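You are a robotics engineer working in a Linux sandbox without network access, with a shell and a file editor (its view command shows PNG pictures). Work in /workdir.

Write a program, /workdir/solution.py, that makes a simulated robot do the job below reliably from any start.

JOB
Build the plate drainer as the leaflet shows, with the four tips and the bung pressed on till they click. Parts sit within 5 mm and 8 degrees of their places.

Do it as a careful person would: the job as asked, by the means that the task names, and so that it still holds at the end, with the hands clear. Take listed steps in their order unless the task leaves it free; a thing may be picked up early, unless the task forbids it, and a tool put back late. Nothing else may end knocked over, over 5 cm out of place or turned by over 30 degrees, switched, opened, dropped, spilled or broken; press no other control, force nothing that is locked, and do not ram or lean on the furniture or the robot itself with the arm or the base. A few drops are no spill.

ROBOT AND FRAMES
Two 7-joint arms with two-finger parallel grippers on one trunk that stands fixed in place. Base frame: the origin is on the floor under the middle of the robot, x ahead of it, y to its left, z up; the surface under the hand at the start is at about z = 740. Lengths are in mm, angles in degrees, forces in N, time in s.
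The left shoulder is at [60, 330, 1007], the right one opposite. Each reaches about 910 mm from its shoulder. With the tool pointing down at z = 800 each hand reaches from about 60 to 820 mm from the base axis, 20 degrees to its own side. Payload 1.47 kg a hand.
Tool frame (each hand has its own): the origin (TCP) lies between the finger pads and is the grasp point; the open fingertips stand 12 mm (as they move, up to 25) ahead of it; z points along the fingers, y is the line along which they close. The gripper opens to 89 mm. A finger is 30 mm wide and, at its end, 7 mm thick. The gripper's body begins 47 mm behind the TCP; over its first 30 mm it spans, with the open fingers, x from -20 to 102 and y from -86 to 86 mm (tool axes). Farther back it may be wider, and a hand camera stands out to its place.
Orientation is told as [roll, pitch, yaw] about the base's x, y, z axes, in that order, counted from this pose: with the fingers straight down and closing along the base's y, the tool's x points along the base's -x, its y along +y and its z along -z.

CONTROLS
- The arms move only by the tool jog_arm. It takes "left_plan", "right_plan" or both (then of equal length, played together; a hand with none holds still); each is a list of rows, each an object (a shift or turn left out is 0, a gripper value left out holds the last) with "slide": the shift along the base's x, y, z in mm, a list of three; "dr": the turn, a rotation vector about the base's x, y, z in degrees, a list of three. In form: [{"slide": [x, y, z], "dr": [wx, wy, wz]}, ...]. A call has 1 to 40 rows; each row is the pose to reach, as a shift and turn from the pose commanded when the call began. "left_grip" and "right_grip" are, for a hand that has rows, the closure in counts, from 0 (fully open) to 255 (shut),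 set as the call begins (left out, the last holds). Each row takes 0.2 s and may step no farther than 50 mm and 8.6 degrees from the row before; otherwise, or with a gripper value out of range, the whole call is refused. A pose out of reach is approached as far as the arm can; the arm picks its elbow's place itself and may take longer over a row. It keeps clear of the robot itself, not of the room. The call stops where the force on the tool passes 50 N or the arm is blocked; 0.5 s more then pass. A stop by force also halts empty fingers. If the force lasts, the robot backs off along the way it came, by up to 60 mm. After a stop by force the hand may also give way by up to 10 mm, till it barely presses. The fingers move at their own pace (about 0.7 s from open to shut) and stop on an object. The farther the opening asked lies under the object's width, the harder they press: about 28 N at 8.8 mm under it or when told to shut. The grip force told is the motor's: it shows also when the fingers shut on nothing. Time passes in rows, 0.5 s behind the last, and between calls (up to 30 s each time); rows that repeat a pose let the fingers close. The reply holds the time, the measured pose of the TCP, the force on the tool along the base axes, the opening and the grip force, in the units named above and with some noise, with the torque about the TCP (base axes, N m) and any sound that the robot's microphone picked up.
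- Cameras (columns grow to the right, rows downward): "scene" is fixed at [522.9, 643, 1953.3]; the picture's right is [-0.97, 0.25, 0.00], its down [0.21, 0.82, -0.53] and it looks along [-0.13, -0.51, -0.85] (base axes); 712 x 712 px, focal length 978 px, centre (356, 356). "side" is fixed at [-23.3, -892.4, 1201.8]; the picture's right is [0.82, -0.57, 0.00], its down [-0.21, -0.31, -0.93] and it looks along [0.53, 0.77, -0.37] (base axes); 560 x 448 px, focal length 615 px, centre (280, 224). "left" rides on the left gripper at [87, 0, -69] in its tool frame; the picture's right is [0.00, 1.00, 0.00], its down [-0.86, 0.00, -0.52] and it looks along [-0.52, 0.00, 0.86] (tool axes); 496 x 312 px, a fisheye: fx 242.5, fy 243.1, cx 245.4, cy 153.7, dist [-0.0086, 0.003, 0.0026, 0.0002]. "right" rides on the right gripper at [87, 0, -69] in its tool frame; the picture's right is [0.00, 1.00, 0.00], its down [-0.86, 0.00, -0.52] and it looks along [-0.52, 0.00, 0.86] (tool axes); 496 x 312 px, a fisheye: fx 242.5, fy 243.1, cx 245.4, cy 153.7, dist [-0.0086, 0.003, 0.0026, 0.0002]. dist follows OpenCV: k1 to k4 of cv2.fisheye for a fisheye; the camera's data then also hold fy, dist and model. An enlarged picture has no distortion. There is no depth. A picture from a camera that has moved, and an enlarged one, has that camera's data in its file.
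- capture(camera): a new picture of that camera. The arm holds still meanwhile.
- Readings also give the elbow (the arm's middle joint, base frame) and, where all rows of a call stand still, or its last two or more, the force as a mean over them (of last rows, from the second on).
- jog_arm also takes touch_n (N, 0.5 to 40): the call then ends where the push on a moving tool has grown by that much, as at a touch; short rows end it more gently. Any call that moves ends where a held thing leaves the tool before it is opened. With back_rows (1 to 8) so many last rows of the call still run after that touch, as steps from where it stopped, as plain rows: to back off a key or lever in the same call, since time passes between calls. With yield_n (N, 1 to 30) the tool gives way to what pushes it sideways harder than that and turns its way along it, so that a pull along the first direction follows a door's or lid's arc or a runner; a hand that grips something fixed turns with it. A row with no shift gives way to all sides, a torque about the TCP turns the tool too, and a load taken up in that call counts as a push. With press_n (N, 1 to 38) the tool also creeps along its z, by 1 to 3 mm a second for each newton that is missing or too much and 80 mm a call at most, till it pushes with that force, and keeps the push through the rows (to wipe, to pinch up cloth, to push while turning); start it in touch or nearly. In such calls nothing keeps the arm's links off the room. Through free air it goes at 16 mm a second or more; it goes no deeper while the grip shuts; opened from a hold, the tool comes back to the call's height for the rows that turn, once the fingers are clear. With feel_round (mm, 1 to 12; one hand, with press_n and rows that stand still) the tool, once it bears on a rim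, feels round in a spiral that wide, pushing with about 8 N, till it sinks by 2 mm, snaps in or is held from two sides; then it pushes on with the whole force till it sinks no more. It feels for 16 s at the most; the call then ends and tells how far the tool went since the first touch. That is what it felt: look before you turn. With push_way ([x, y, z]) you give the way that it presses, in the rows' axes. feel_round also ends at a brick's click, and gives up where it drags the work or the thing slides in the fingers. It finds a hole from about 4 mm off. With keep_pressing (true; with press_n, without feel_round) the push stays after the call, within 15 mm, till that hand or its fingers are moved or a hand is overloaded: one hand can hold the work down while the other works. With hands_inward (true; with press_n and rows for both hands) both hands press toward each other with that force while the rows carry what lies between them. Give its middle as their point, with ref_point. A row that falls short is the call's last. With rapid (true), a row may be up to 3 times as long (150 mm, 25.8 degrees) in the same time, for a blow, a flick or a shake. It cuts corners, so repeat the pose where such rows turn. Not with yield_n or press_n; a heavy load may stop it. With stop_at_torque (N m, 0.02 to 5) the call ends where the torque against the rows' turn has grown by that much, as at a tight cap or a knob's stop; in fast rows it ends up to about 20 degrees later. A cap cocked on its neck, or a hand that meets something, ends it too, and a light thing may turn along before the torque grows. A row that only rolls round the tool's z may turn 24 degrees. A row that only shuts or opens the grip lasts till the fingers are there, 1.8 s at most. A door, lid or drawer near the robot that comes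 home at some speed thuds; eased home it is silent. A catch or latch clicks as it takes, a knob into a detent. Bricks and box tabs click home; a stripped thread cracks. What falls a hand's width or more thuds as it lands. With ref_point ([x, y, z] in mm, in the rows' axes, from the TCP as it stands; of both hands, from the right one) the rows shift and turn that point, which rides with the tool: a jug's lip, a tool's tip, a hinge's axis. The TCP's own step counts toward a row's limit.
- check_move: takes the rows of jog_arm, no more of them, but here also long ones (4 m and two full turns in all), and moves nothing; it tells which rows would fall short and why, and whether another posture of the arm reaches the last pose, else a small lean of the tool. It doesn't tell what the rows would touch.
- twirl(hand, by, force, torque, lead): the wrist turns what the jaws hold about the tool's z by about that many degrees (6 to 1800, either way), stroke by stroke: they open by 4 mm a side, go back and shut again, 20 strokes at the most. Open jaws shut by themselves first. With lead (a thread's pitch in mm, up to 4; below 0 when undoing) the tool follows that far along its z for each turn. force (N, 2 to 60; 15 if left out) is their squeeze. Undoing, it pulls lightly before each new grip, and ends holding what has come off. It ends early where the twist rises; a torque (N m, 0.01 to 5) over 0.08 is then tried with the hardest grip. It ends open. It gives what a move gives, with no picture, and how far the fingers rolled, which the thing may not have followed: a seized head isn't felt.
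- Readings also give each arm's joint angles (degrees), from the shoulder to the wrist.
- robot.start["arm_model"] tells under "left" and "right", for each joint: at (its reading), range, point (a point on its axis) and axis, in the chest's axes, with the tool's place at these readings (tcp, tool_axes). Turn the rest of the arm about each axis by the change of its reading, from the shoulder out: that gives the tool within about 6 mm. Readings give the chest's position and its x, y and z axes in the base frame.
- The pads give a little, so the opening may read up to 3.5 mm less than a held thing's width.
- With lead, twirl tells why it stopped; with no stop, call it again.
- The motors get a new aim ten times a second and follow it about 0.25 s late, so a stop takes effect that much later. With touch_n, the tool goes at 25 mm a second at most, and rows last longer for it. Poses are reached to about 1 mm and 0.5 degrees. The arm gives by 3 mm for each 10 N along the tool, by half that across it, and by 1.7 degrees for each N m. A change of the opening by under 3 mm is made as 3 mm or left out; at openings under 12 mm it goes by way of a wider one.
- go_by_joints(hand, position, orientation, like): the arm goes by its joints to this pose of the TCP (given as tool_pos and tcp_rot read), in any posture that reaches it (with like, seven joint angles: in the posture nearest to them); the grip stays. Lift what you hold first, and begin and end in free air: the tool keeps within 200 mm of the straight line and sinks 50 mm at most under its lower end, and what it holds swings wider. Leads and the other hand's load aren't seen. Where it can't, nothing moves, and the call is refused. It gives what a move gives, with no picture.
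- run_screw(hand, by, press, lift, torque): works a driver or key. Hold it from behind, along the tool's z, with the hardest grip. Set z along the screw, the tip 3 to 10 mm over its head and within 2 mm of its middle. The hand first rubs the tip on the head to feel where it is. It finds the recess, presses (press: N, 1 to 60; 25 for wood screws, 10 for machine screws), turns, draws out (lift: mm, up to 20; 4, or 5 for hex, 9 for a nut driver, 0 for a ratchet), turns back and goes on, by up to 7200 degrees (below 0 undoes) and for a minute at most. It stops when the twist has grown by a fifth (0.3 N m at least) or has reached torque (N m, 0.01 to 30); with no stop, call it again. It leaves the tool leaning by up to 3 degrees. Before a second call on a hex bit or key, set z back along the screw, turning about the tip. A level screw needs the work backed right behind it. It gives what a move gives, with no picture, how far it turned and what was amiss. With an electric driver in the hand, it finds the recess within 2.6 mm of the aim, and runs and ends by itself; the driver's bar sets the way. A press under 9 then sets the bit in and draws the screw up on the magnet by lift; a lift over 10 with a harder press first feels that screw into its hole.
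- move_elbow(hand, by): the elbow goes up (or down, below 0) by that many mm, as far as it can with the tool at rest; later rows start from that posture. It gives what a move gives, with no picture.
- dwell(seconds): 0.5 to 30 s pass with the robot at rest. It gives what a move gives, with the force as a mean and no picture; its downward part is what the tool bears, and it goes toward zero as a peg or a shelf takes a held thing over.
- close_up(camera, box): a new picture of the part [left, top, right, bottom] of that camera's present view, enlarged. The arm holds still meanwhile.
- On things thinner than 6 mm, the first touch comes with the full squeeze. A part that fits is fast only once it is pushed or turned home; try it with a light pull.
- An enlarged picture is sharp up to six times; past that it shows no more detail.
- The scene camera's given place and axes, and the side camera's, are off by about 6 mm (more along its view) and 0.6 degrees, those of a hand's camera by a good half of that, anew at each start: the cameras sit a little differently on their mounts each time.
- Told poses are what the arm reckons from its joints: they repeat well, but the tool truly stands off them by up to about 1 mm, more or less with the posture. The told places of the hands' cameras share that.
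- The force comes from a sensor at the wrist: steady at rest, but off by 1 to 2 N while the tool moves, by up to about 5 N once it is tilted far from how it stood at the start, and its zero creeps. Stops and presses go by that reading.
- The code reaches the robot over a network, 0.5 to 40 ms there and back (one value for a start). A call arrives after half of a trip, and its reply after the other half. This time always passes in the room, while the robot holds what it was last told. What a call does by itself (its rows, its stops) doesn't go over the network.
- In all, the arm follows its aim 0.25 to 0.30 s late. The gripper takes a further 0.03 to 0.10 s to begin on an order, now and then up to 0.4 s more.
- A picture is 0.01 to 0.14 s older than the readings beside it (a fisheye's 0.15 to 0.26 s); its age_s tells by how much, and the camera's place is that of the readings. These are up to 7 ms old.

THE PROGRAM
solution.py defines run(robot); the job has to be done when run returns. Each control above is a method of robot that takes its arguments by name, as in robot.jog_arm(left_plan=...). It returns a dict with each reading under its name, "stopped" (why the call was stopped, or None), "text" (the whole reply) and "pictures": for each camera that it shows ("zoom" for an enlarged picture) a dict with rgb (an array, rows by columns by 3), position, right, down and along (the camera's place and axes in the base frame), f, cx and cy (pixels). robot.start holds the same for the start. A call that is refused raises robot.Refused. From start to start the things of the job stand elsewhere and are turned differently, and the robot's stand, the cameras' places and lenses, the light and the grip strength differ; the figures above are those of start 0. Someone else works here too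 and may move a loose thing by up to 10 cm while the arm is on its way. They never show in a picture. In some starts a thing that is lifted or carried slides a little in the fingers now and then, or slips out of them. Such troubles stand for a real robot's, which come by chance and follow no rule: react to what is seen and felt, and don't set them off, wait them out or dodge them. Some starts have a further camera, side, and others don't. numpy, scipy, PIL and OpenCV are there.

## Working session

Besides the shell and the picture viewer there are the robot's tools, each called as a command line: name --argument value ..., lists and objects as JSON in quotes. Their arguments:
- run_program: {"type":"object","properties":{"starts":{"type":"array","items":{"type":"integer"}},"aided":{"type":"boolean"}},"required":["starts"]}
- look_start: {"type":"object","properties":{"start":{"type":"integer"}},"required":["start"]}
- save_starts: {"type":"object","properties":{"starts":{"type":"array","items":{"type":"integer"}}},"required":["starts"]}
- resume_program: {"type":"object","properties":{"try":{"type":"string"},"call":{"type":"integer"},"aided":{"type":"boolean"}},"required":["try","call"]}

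Start 0 reads:
t: 0.0
left_tool_pos: [489.1, 62.9, 983.4]
left_tcp_rot: [0.1, -0.1, 0.0]
left_ft_force: [0.0, 0.0, 0.0]
left_torque: [0.0, 0.0, 0.0]
left_opening: 88.9
left_finger_force: 0.1
left_joint angles: [10.4, 6.7, 22.7, 106.8, -3.0, 67.0, -145.9]
left_elbow: [137.1, 294.9, 1291.9]
right_tool_pos: [394.4, -242.1, 1043.5]
right_tcp_rot: [0.0, 0.0, 0.0]
right_ft_force: [0.0, 0.0, 0.0]
right_torque: [0.0, 0.0, 0.0]
right_opening: 88.9
right_finger_force: 0.1
right_joint angles: [74.0, -40.0, -43.6, 127.8, -26.4, 84.2, -139.2]
right_elbow: [50.8, -493.0, 1256.0]
chest position: [-0.1, 0.1, 1007.1]
chest axes: [[1.0, 0.0004, 0.0], [-0.0004, 1.0, 0.0], [0.0, 0.0, 1.0]]
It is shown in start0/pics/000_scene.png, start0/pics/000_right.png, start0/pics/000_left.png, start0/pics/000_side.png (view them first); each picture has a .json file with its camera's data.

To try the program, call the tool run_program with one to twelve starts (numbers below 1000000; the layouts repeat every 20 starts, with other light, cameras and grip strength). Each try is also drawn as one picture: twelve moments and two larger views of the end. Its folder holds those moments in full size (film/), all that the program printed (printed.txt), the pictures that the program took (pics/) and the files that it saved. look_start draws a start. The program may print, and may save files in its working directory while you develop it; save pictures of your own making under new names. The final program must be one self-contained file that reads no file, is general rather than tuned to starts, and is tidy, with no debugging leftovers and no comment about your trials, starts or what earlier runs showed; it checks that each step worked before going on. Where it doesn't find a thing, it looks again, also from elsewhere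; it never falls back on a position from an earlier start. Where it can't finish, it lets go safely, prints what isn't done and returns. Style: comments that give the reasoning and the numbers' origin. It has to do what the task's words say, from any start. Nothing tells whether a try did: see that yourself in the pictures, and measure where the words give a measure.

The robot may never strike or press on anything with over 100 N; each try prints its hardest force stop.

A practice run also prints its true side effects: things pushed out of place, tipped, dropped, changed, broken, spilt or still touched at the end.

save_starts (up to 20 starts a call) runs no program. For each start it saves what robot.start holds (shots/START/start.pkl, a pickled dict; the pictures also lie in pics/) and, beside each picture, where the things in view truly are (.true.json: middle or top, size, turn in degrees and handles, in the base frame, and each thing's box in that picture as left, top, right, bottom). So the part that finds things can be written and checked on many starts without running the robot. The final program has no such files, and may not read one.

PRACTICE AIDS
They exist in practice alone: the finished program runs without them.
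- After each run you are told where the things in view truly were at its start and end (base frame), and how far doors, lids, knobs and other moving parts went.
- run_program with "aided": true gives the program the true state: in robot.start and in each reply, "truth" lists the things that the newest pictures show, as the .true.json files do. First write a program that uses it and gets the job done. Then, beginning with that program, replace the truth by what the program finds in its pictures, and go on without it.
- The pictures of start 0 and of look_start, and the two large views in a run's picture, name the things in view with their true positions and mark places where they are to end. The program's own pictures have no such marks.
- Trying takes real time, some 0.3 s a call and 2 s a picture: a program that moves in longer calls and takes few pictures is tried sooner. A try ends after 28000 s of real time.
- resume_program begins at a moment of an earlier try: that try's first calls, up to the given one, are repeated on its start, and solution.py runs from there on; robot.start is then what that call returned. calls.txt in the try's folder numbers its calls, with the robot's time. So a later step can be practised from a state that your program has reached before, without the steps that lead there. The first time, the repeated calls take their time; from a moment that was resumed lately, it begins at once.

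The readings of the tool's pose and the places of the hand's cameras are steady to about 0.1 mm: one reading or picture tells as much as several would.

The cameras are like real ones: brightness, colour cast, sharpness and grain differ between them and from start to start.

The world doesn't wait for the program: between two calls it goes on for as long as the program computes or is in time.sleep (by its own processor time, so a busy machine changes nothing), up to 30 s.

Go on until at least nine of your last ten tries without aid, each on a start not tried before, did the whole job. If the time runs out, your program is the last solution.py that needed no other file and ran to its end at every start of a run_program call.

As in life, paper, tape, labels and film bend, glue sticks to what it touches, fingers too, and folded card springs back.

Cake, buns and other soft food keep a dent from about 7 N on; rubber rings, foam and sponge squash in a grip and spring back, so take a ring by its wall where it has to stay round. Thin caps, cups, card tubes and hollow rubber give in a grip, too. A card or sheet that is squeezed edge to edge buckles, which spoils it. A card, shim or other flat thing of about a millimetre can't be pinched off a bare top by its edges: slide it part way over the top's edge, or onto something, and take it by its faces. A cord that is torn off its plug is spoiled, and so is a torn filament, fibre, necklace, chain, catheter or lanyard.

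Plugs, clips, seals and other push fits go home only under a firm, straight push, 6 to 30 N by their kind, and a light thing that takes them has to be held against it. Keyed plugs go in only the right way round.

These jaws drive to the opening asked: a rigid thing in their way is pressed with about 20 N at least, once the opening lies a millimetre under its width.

```bash
cd /workdir; ls -laR . | head -60; cat start0/pics/*.json; nproc; free -g; python3 -V
```

```text
.:
total 16
drwxr-xr-x  4 agent agent 4096 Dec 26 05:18 .
drwxr-xr-x 22 root  root  4096 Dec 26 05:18 ..
drwxr-xr-x  2 agent agent 4096 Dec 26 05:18 pics
drwxr-xr-x  3 agent agent 4096 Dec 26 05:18 start0

./pics:
total 8
drwxr-xr-x 2 agent agent 4096 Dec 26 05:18 .
drwxr-xr-x 4 agent agent 4096 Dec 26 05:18 ..

./start0:
total 12
drwxr-xr-x 3 agent agent 4096 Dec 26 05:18 .
drwxr-xr-x 4 agent agent 4096 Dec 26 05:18 ..
drwxr-xr-x 2 agent agent 4096 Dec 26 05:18 pics

./start0/pics:
total 1540
drwxr-xr-x 2 agent agent   4096 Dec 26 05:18 .
drwxr-xr-x 3 agent agent   4096 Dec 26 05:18 ..
-rw-r--r-- 1 agent agent    264 Jan  1  1970 000_left.json
-rw-r--r-- 1 agent agent 245727 Jan  1  1970 000_left.png
-rw-r--r-- 1 agent agent    270 Jan  1  1970 000_right.json
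-rw-r--r-- 1 agent agent 260685 Jan  1  1970 000_right.png
-rw-r--r-- 1 agent agent    196 Jan  1  1970 000_scene.json
-rw-r--r-- 1 agent agent 644892 Jan  1  1970 000_scene.png
-rw-r--r-- 1 agent agent    196 Jan  1  1970 000_side.json
-rw-r--r-- 1 agent agent 394075 Jan  1  1970 000_side.png
{"position": [402.3, 61.7, 1052.3], "right": [0.0011, 1.0, 0.0018], "down": [0.8548, -0.0019, 0.519], "along": [0.519, 0.001, -0.8548], "f": 242.5, "cx": 245.4, "cy": 153.7, "fy": 243.1, "dist": [-0.0086, 0.003, 0.0026, 0.0002], "model": "fisheye", "age_s": 0.201}{"position": [308.7, -242.7, 1112.5], "right": [0.0008, 1.0, -0.0005], "down": [0.8559, -0.0005, 0.5171], "along": [0.5171, -0.0008, -0.8559], "f": 242.5, "cx": 245.4, "cy": 153.7, "fy": 243.1, "dist": [-0.0086, 0.003, 0.0026, 0.0002], "model": "fisheye", "age_s": 0.17}{"position": [522.9, 643.0, 1953.3], "right": [-0.9691, 0.2467, 0.0], "down": [0.2099, 0.8245, -0.5256], "along": [-0.1297, -0.5093, -0.8508], "f": 978.1, "cx": 356.0, "cy": 356.0, "age_s": 0.039}{"position": [-23.3, -892.4, 1201.8], "right": [0.8242, -0.5663, 0.0], "down": [-0.2098, -0.3054, -0.9288], "along": [0.526, 0.7655, -0.3705], "f": 615.4, "cx": 280.0, "cy": 224.0, "age_s": 0.032}2
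               total        used        free      shared  buff/cache   available
Mem:               3           0           3           0           0           3
Swap:              0           0           0
Python 3.13.15
```

View /workdir/start0/pics/000_scene.png

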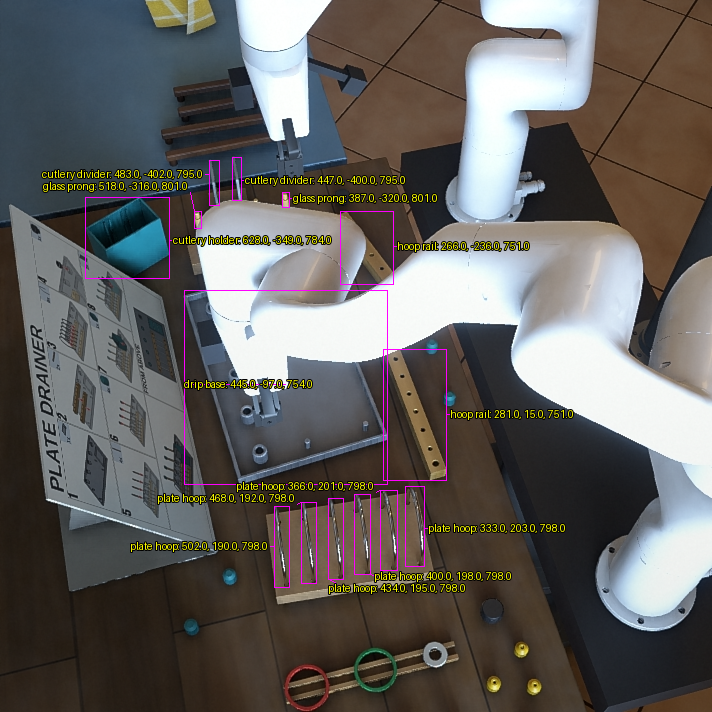

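View /workdir/start0/pics/000_right.png

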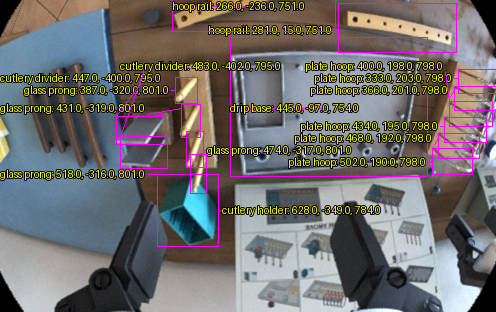

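View /workdir/start0/pics/000_left.png

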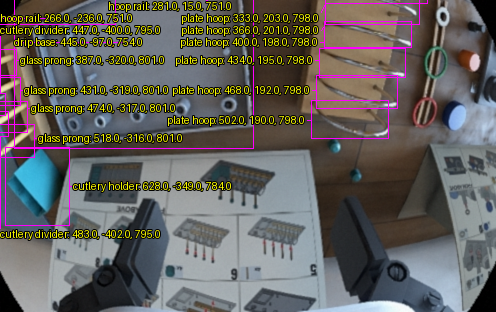

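View /workdir/start0/pics/000_side.png

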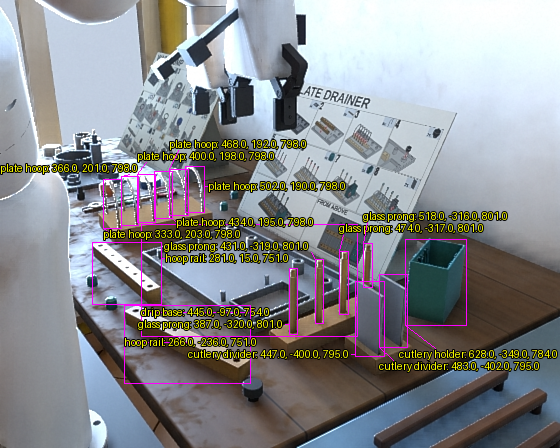

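save_starts --starts '[0,1,2,3,4,5,6,7,8,9,10,11,12,13,14,15,16,17,18,19]'

```text
shots/0: start.pkl, pics/000_scene.true.json, pics/000_right.true.json, pics/000_left.true.json, pics/000_side.true.json
shots/1: start.pkl, pics/000_scene.true.json, pics/000_right.true.json, pics/000_left.true.json, pics/000_side.true.json
shots/2: start.pkl, pics/000_scene.true.json, pics/000_right.true.json, pics/000_left.true.json, pics/000_side.true.json
shots/3: start.pkl, pics/000_scene.true.json, pics/000_right.true.json, pics/000_left.true.json, pics/000_side.true.json
shots/4: start.pkl, pics/000_scene.true.json, pics/000_right.true.json, pics/000_left.true.json, pics/000_side.true.json
shots/5: start.pkl, pics/000_scene.true.json, pics/000_right.true.json, pics/000_left.true.json, pics/000_side.true.json
shots/6: start.pkl, pics/000_scene.true.json, pics/000_right.true.json, pics/000_left.true.json, pics/000_side.true.json
shots/7: start.pkl, pics/000_scene.true.json, pics/000_right.true.json, pics/000_left.true.json, pics/000_side.true.json
shots/8: start.pkl, pics/000_scene.true.json, pics/000_right.true.json, pics/000_left.true.json, pics/000_side.true.json
shots/9: start.pkl, pics/000_scene.true.json, pics/000_right.true.json, pics/000_left.true.json, pics/000_side.true.json
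shots/10: start.pkl, pics/000_scene.true.json, pics/000_right.true.json, pics/000_left.true.json, pics/000_side.true.json
shots/11: start.pkl, pics/000_scene.true.json, pics/000_right.true.json, pics/000_left.true.json, pics/000_side.true.json
shots/12: start.pkl, pics/000_scene.true.json, pics/000_right.true.json, pics/000_left.true.json, pics/000_side.true.json
shots/13: start.pkl, pics/000_scene.true.json, pics/000_right.true.json, pics/000_left.true.json, pics/000_side.true.json
shots/14: start.pkl, pics/000_scene.true.json, pics/000_right.true.json, pics/000_left.true.json, pics/000_side.true.json
shots/15: start.pkl, pics/000_scene.true.json, pics/000_right.true.json, pics/000_left.true.json, pics/000_side.true.json
shots/16: start.pkl, pics/000_scene.true.json, pics/000_right.true.json, pics/000_left.true.json, pics/000_side.true.json
shots/17: start.pkl, pics/000_scene.true.json, pics/000_right.true.json, pics/000_left.true.json, pics/000_side.true.json
shots/18: start.pkl, pics/000_scene.true.json, pics/000_right.true.json, pics/000_left.true.json, pics/000_side.true.json
shots/19: start.pkl, pics/000_scene.true.json, pics/000_right.true.json, pics/000_left.true.json, pics/000_side.true.json
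```

```bash
cd /workdir; ls shots/0 shots/0/pics; cat shots/0/pics/000_scene.true.json; echo; python3 -c "
import pickle
d=pickle.load(open('shots/0/start.pkl','rb'))
for k,v in d.items():
    if k=='pictures':
        for c,p in v.items(): print(c,{a:(b.shape if a=='rgb' else b) for a,b in p.items()})
    else: print(k,v)
"; pip list 2>/dev/null; which gcc g++ cc
```

```text
shots/0:
pics
start.pkl

shots/0/pics:
000_left.json
000_left.png
000_left.true.json
000_right.json
000_right.png
000_right.true.json
000_scene.json
000_scene.png
000_scene.true.json
000_side.json
000_side.png
000_side.true.json
{"time_s": 0.0, "things": [{"name": "drip base", "centre": [445.0, -97.0, 754.0], "size": [320.0, 212.0, 29.0], "yaw": -85.0, "tilt": 0, "foot_top_z": [740.0, 769.0], "box": [184, 290, 387, 484]}, {"name": "hoop rail", "centre": [281.0, 15.0, 751.0], "size": [220.0, 22.0, 22.0], "yaw": -87.0, "tilt": 0, "foot_top_z": [740.0, 762.0], "box": [383, 349, 446, 480]}, {"name": "hoop rail", "centre": [266.0, -236.0, 751.0], "size": [220.0, 22.0, 22.0], "yaw": 107.0, "tilt": 0, "foot_top_z": [740.0, 762.0], "box": [340, 211, 393, 284]}, {"name": "plate hoop", "centre": [333.0, 203.0, 798.0], "size": [5.0, 90.0, 107.0], "yaw": -5.0, "tilt": 0, "foot_top_z": [744.0, 851.0], "box": [405, 486, 424, 566]}, {"name": "plate hoop", "centre": [366.0, 201.0, 798.0], "size": [5.0, 90.0, 107.0], "yaw": -5.0, "tilt": 0, "foot_top_z": [744.0, 851.0], "box": [380, 490, 397, 570]}, {"name": "plate hoop", "centre": [400.0, 198.0, 798.0], "size": [5.0, 90.0, 107.0], "yaw": -5.0, "tilt": 0, "foot_top_z": [744.0, 851.0], "box": [354, 494, 370, 574]}, {"name": "plate hoop", "centre": [434.0, 195.0, 798.0], "size": [5.0, 90.0, 107.0], "yaw": -5.0, "tilt": 0, "foot_top_z": [744.0, 851.0], "box": [328, 498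, 343, 579]}, {"name": "plate hoop", "centre": [468.0, 192.0, 798.0], "size": [5.0, 90.0, 107.0], "yaw": -5.0, "tilt": 0, "foot_top_z": [744.0, 851.0], "box": [301, 502, 316, 583]}, {"name": "plate hoop", "centre": [502.0, 190.0, 798.0], "size": [5.0, 90.0, 107.0], "yaw": -5.0, "tilt": 0, "foot_top_z": [744.0, 851.0], "box": [274, 506, 289, 587]}, {"name": "glass prong", "centre": [387.0, -320.0, 801.0], "size": [10.0, 10.0, 114.0], "yaw": -88.0, "tilt": 0, "foot_top_z": [744.0, 858.0], "box": [282, 192, 289, 207]}, {"name": "glass prong", "centre": [431.0, -319.0, 801.0], "size": [10.0, 10.0, 114.0], "yaw": -88.0, "tilt": 0, "foot_top_z": [744.0, 858.0]}, {"name": "glass prong", "centre": [474.0, -317.0, 801.0], "size": [10.0, 10.0, 114.0], "yaw": -88.0, "tilt": 0, "foot_top_z": [744.0, 858.0]}, {"name": "glass prong", "centre": [518.0, -316.0, 801.0], "size": [10.0, 10.0, 114.0], "yaw": -88.0, "tilt": 0, "foot_top_z": [744.0, 858.0], "box": [194, 211, 201, 228]}, {"name": "cutlery holder", "centre": [628.0, -349.0, 784.0], "size": [56.0, 96.0, 88.0], "yaw": -64.0, "tilt": 0, "foot_top_z": [740.0, 828.0], "box": [85, 197, 169, 278]}, {"name": "cutlery divider", "centre": [447.0, -400.0, 795.0], "size": [48.0, 4.0, 102.0], "yaw": -93.0, "tilt": 0, "foot_top_z": [744.0, 846.0], "box": [232, 157, 241, 200]}, {"name": "cutlery divider", "centre": [483.0, -402.0, 795.0], "size": [48.0, 4.0, 102.0], "yaw": -93.0, "tilt": 0, "foot_top_z": [744.0, 846.0], "box": [209, 160, 219, 205]}]}
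stopped None
text t: 0.0
left_tool_pos: [489.1, 62.9, 983.4]
left_tcp_rot: [0.1, -0.1, 0.0]
left_ft_force: [0.0, 0.0, 0.0]
left_torque: [0.0, 0.0, 0.0]
left_opening: 88.9
left_finger_force: 0.1
left_joint angles: [10.4, 6.7, 22.7, 106.8, -3.0, 67.0, -145.9]
left_elbow: [137.1, 294.9, 1291.9]
right_tool_pos: [394.4, -242.1, 1043.5]
right_tcp_rot: [0.0, 0.0, 0.0]
right_ft_force: [0.0, 0.0, 0.0]
right_torque: [0.0, 0.0, 0.0]
right_opening: 88.9
right_finger_force: 0.1
right_joint angles: [74.0, -40.0, -43.6, 127.8, -26.4, 84.2, -139.2]
right_elbow: [50.8, -493.0, 1256.0]
chest position: [-0.1, 0.1, 1007.1]
chest axes: [[1.0, 0.0004, 0.0], [-0.0004, 1.0, 0.0], [0.0, 0.0, 1.0]]
t 0.0
left_tool_pos [489.1, 62.9, 983.4]
left_tcp_rot [0.1, -0.1, 0.0]
left_ft_force [0.0, 0.0, 0.0]
left_torque [0.0, 0.0, 0.0]
left_opening 88.9
left_finger_force 0.1
left_joint angles [10.4, 6.7, 22.7, 106.8, -3.0, 67.0, -145.9]
left_elbow [137.1, 294.9, 1291.9]
right_tool_pos [394.4, -242.1, 1043.5]
right_tcp_rot [0.0, 0.0, 0.0]
right_ft_force [0.0, 0.0, 0.0]
right_torque [0.0, 0.0, 0.0]
right_opening 88.9
right_finger_force 0.1
right_joint angles [74.0, -40.0, -43.6, 127.8, -26.4, 84.2, -139.2]
right_elbow [50.8, -493.0, 1256.0]
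chest position [-0.1, 0.1, 1007.1]
chest axes [[1.0, 0.0004, 0.0], [-0.0004, 1.0, 0.0], [0.0, 0.0, 1.0]]
scene {'position': array([ 522.9,  643. , 1953.3]), 'right': array([-0.9691,  0.2467,  0.    ]), 'down': array([ 0.2099,  0.8245, -0.5256]), 'along': array([-0.1297, -0.5093, -0.8508]), 'f': 978.1, 'cx': 356.0, 'cy': 356.0, 'age_s': 0.039, 'rgb': (712, 712, 3)}
right {'position': array([ 308.7, -242.7, 1112.5]), 'right': array([ 8.e-04,  1.e+00, -5.e-04]), 'down': array([ 8.559e-01, -5.000e-04,  5.171e-01]), 'along': array([ 5.171e-01, -8.000e-04, -8.559e-01]), 'f': 242.5, 'cx': 245.4, 'cy': 153.7, 'fy': 243.1, 'dist': array([-0.0086,  0.003 ,  0.0026,  0.0002]), 'model': 'fisheye', 'age_s': 0.17, 'rgb': (312, 496, 3)}
left {'position': array([ 402.3,   61.7, 1052.3]), 'right': array([0.0011, 1.    , 0.0018]), 'down': array([ 0.8548, -0.0019,  0.519 ]), 'along': array([ 0.519 ,  0.001 , -0.8548]), 'f': 242.5, 'cx': 245.4, 'cy': 153.7, 'fy': 243.1, 'dist': array([-0.0086,  0.003 ,  0.0026,  0.0002]), 'model': 'fisheye', 'age_s': 0.201, 'rgb': (312, 496, 3)}
side {'position': array([ -23.3, -892.4, 1201.8]), 'right': array([ 0.8242, -0.5663,  0.    ]), 'down': array([-0.2098, -0.3054, -0.9288]), 'along': array([ 0.526 ,  0.7655, -0.3705]), 'f': 615.4, 'cx': 280.0, 'cy': 224.0, 'age_s': 0.032, 'rgb': (448, 560, 3)}
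arm_model {'left': {'at': [10.43, 6.69, 22.68, 106.78, -2.97, 67.03, -145.87], 'range': [[-175.0, 175.0], [-116.0, 118.0], [-175.0, 175.0], [-3.0, 181.0], [-175.0, 175.0], [-95.0, 178.0], [-175.0, 175.0]], 'point': [[60.0, 330.0, 0.0], [60.0, 330.0, 0.0], [93.6, 323.8, 291.0], [137.2, 295.2, 285.4], [425.6, 104.8, 223.2], [425.6, 104.8, 223.2], [488.8, 62.3, 126.3]], 'axis': [[0.0, 0.0, -1.0], [0.1811, 0.9835, 0.0], [-0.1145, 0.0211, -0.9932], [0.5436, 0.8381, -0.0449], [-0.763, 0.5158, 0.3896], [0.561, 0.8278, 0.0028], [-0.0022, -0.0019, 1.0]], 'slides': [False, False, False, False, False, False, False], 'tcp': [489.1, 62.6, -23.5], 'tool_axes': [[-1.0, -0.0001, -0.0022], [-0.0001, 1.0, 0.0019], [0.0022, 0.0019, -1.0]]}, 'right': {'at': [74.0, -39.96, -43.58, 127.76, -26.44, 84.19, -139.24], 'range': [[-175.0, 175.0], [-116.0, 118.0], [-175.0, 175.0], [-3.0, 181.0], [-175.0, 175.0], [-95.0, 178.0], [-175.0, 175.0]], 'point': [[60.0, -330.0, 0.0], [60.0, -330.0, 0.0], [8.1, -510.9, 224.6], [50.9, -492.9, 249.0], [336.8, -291.8, 283.3], [336.8, -291.8, 283.3], [394.3, -242.2, 186.3]], 'axis': [[0.0, 0.0, 1.0], [-0.9612, 0.2757, 0.0], [-0.1771, -0.6174, 0.7664], [-0.5507, 0.7076, 0.4428], [0.7533, 0.6498, -0.1015], [-0.6532, 0.7572, -0.0002], [0.0, -0.0003, -1.0]], 'slides': [False, False, False, False, False, False, False], 'tcp': [394.3, -242.2, 36.5], 'tool_axes': [[-1.0, -0.0004, 0.0], [-0.0004, 1.0, -0.0003], [0.0, -0.0003, -1.0]]}}which: no gcc in (/usr/local/sbin:/usr/local/bin:/usr/sbin:/usr/bin:/sbin:/bin)
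which: no g++ in (/usr/local/sbin:/usr/local/bin:/usr/sbin:/usr/bin:/sbin:/bin)
which: no cc in (/usr/local/sbin:/usr/local/bin:/usr/sbin:/usr/bin:/sbin:/bin)
```

```bash
cd /workdir; python3 -c "
import numpy,scipy,cv2,PIL;print(numpy.__version__,scipy.__version__,cv2.__version__,PIL.__version__)
import importlib.metadata as m
print([d.name for d in m.distributions()])
"
mkdir -p tmp; python3 -c "
import pickle,numpy as np,cv2
for g in range(5):
    ims=[]
    for s in range(g*4,g*4+4):
        d=pickle.load(open(f'shots/{s}/start.pkl','rb'))
        im=d['pictures']['scene']['rgb'][:,:,::-1].copy()
        cv2.putText(im,str(s),(10,30),0,1,(0,255,255),2)
        ims.append(cv2.resize(im,(712,712)))
        print(s,list(d['pictures']),d['pictures']['scene']['rgb'].shape,d['pictures']['scene']['position'],d['pictures']['scene']['f'],d['left_tool_pos'],d['right_tool_pos'],d['chest position'],d['pictures']['left']['rgb'].shape,d['pictures']['left']['f'])
    cv2.imwrite(f'tmp/scenes{g}.png',np.vstack([np.hstack(ims[:2]),np.hstack(ims[2:])]))
"
```

```text
2.3.5 1.16.1 4.12.0 12.3.0
['opencv-python-headless', 'PyOpenGL', 'scipy', 'pillow', 'fsspec', 'numpy', 'absl-py', 'glfw', 'mujoco', 'etils', 'typing_extensions', 'importlib_resources', 'zipp']
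0 ['scene', 'right', 'left', 'side'] (712, 712, 3) [ 522.9  643.  1953.3] 978.1 [489.1, 62.9, 983.4] [394.4, -242.1, 1043.5] [-0.1, 0.1, 1007.1] (312, 496, 3) 242.5
1 ['scene', 'right', 'left', 'side'] (712, 712, 3) [ 745.9 -787.9 1892. ] 884.6 [462.8, 266.4, 1017.9] [446.3, -123.4, 990.0] [-0.1, -0.1, 1007.0] (312, 496, 3) 242.5
2 ['scene', 'right', 'left', 'side'] (712, 712, 3) [ 639.1 -617.9 1657.8] 645.2 [600.1, 227.4, 986.7] [415.5, -203.7, 1081.1] [-0.2, -0.1, 1007.0] (312, 496, 3) 242.5
3 ['scene', 'right', 'left', 'side'] (712, 712, 3) [ 523.9 -848.6 1420.9] 776.5 [445.1, 128.3, 1031.7] [401.5, -230.6, 1055.0] [-0.1, 0.1, 1007.1] (312, 496, 3) 242.5
4 ['scene', 'right', 'left', 'side'] (712, 712, 3) [  21.1  446.6 1625.4] 821.1 [498.4, 353.8, 978.3] [445.8, -125.2, 993.8] [-0.0, -0.2, 1007.1] (312, 496, 3) 242.5
5 ['scene', 'right', 'left', 'side'] (712, 712, 3) [ 707.4 -845.1 1828.2] 978.1 [416.3, 202.4, 1066.1] [437.4, -151.5, 993.9] [0.2, -0.1, 1006.9] (312, 496, 3) 242.5
6 ['scene', 'right', 'left', 'side'] (712, 712, 3) [ 702.5  458.6 1639.4] 823.7 [417.1, 200.1, 1020.8] [417.6, -199.8, 1062.3] [-0.0, -0.1, 1007.0] (312, 496, 3) 242.5
7 ['scene', 'right', 'left', 'side'] (712, 712, 3) [ 723.6  609.5 1548.8] 779.5 [451.5, 449.8, 1013.4] [499.0, 9.2, 1037.3] [-0.1, -0.2, 1007.0] (312, 496, 3) 242.5
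8 ['scene', 'right', 'left', 'side'] (712, 712, 3) [ 589.1  811.8 1412.5] 733.4 [371.2, 372.8, 1081.3] [462.8, 1.5, 977.0] [0.1, 0.0, 1007.2] (312, 496, 3) 242.5
9 ['scene', 'right', 'left', 'side'] (712, 712, 3) [ 634.   738.6 1387.4] 651.7 [416.8, 201.1, 1066.6] [441.2, -140.4, 1056.1] [0.0, -0.2, 1006.9] (312, 496, 3) 242.5
10 ['scene', 'right', 'left', 'side'] (712, 712, 3) [ 587.7  660.  1557. ] 772.8 [411.5, 211.7, 1054.9] [434.9, -157.4, 1002.2] [0.1, -0.1, 1007.0] (312, 496, 3) 242.5
11 ['scene', 'right', 'left', 'side'] (712, 712, 3) [ 689.2  597.9 1414.8] 649.0 [445.8, 124.9, 1004.9] [436.4, -263.4, 1054.8] [-0.1, -0.1, 1007.0] (312, 496, 3) 242.5
12 ['scene', 'right', 'left', 'side'] (712, 712, 3) [ 794.1  870.6 1705. ] 978.1 [450.2, 231.5, 1027.3] [434.2, -160.1, 1050.8] [-0.0, 0.0, 1007.2] (312, 496, 3) 242.5
13 ['scene', 'right', 'left', 'side'] (712, 712, 3) [ 702.8 -596.5 1577.8] 676.5 [420.3, 193.6, 1025.3] [383.1, -82.5, 1059.9] [0.0, -0.1, 1007.1] (312, 496, 3) 242.5
14 ['scene', 'right', 'left', 'side'] (712, 712, 3) [  84.2  872.7 1395.6] 858.3 [411.0, 448.3, 1061.3] [459.2, -52.1, 1022.8] [0.1, -0.0, 1006.9] (312, 496, 3) 242.5
15 ['scene', 'right', 'left', 'side'] (712, 712, 3) [ 170.6  485.3 1636. ] 751.0 [534.9, 392.6, 1046.4] [457.8, -67.9, 1007.3] [0.1, 0.0, 1007.0] (312, 496, 3) 242.5
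16 ['scene', 'right', 'left', 'side'] (712, 712, 3) [  42.6  632.  1970.9] 978.1 [415.0, 204.8, 1069.5] [446.4, -122.7, 1018.4] [-0.2, -0.2, 1006.8] (312, 496, 3) 242.5
17 ['scene', 'right', 'left', 'side'] (712, 712, 3) [ 773.1  538.1 1501.5] 812.8 [487.9, 217.4, 997.3] [580.5, -320.0, 1017.6] [0.1, 0.2, 1006.8] (312, 496, 3) 242.5
18 ['scene', 'right', 'left', 'side'] (712, 712, 3) [ -10.9  756.3 1494.1] 843.2 [478.8, 454.9, 1086.3] [385.0, -71.5, 1058.2] [-0.0, -0.1, 1006.9] (312, 496, 3) 242.5
19 ['scene', 'right', 'left', 'side'] (712, 712, 3) [ 565.7 -790.2 1465. ] 698.1 [516.4, 198.7, 983.5] [432.7, -241.4, 1061.4] [-0.1, 0.0, 1006.9] (312, 496, 3) 242.5
```

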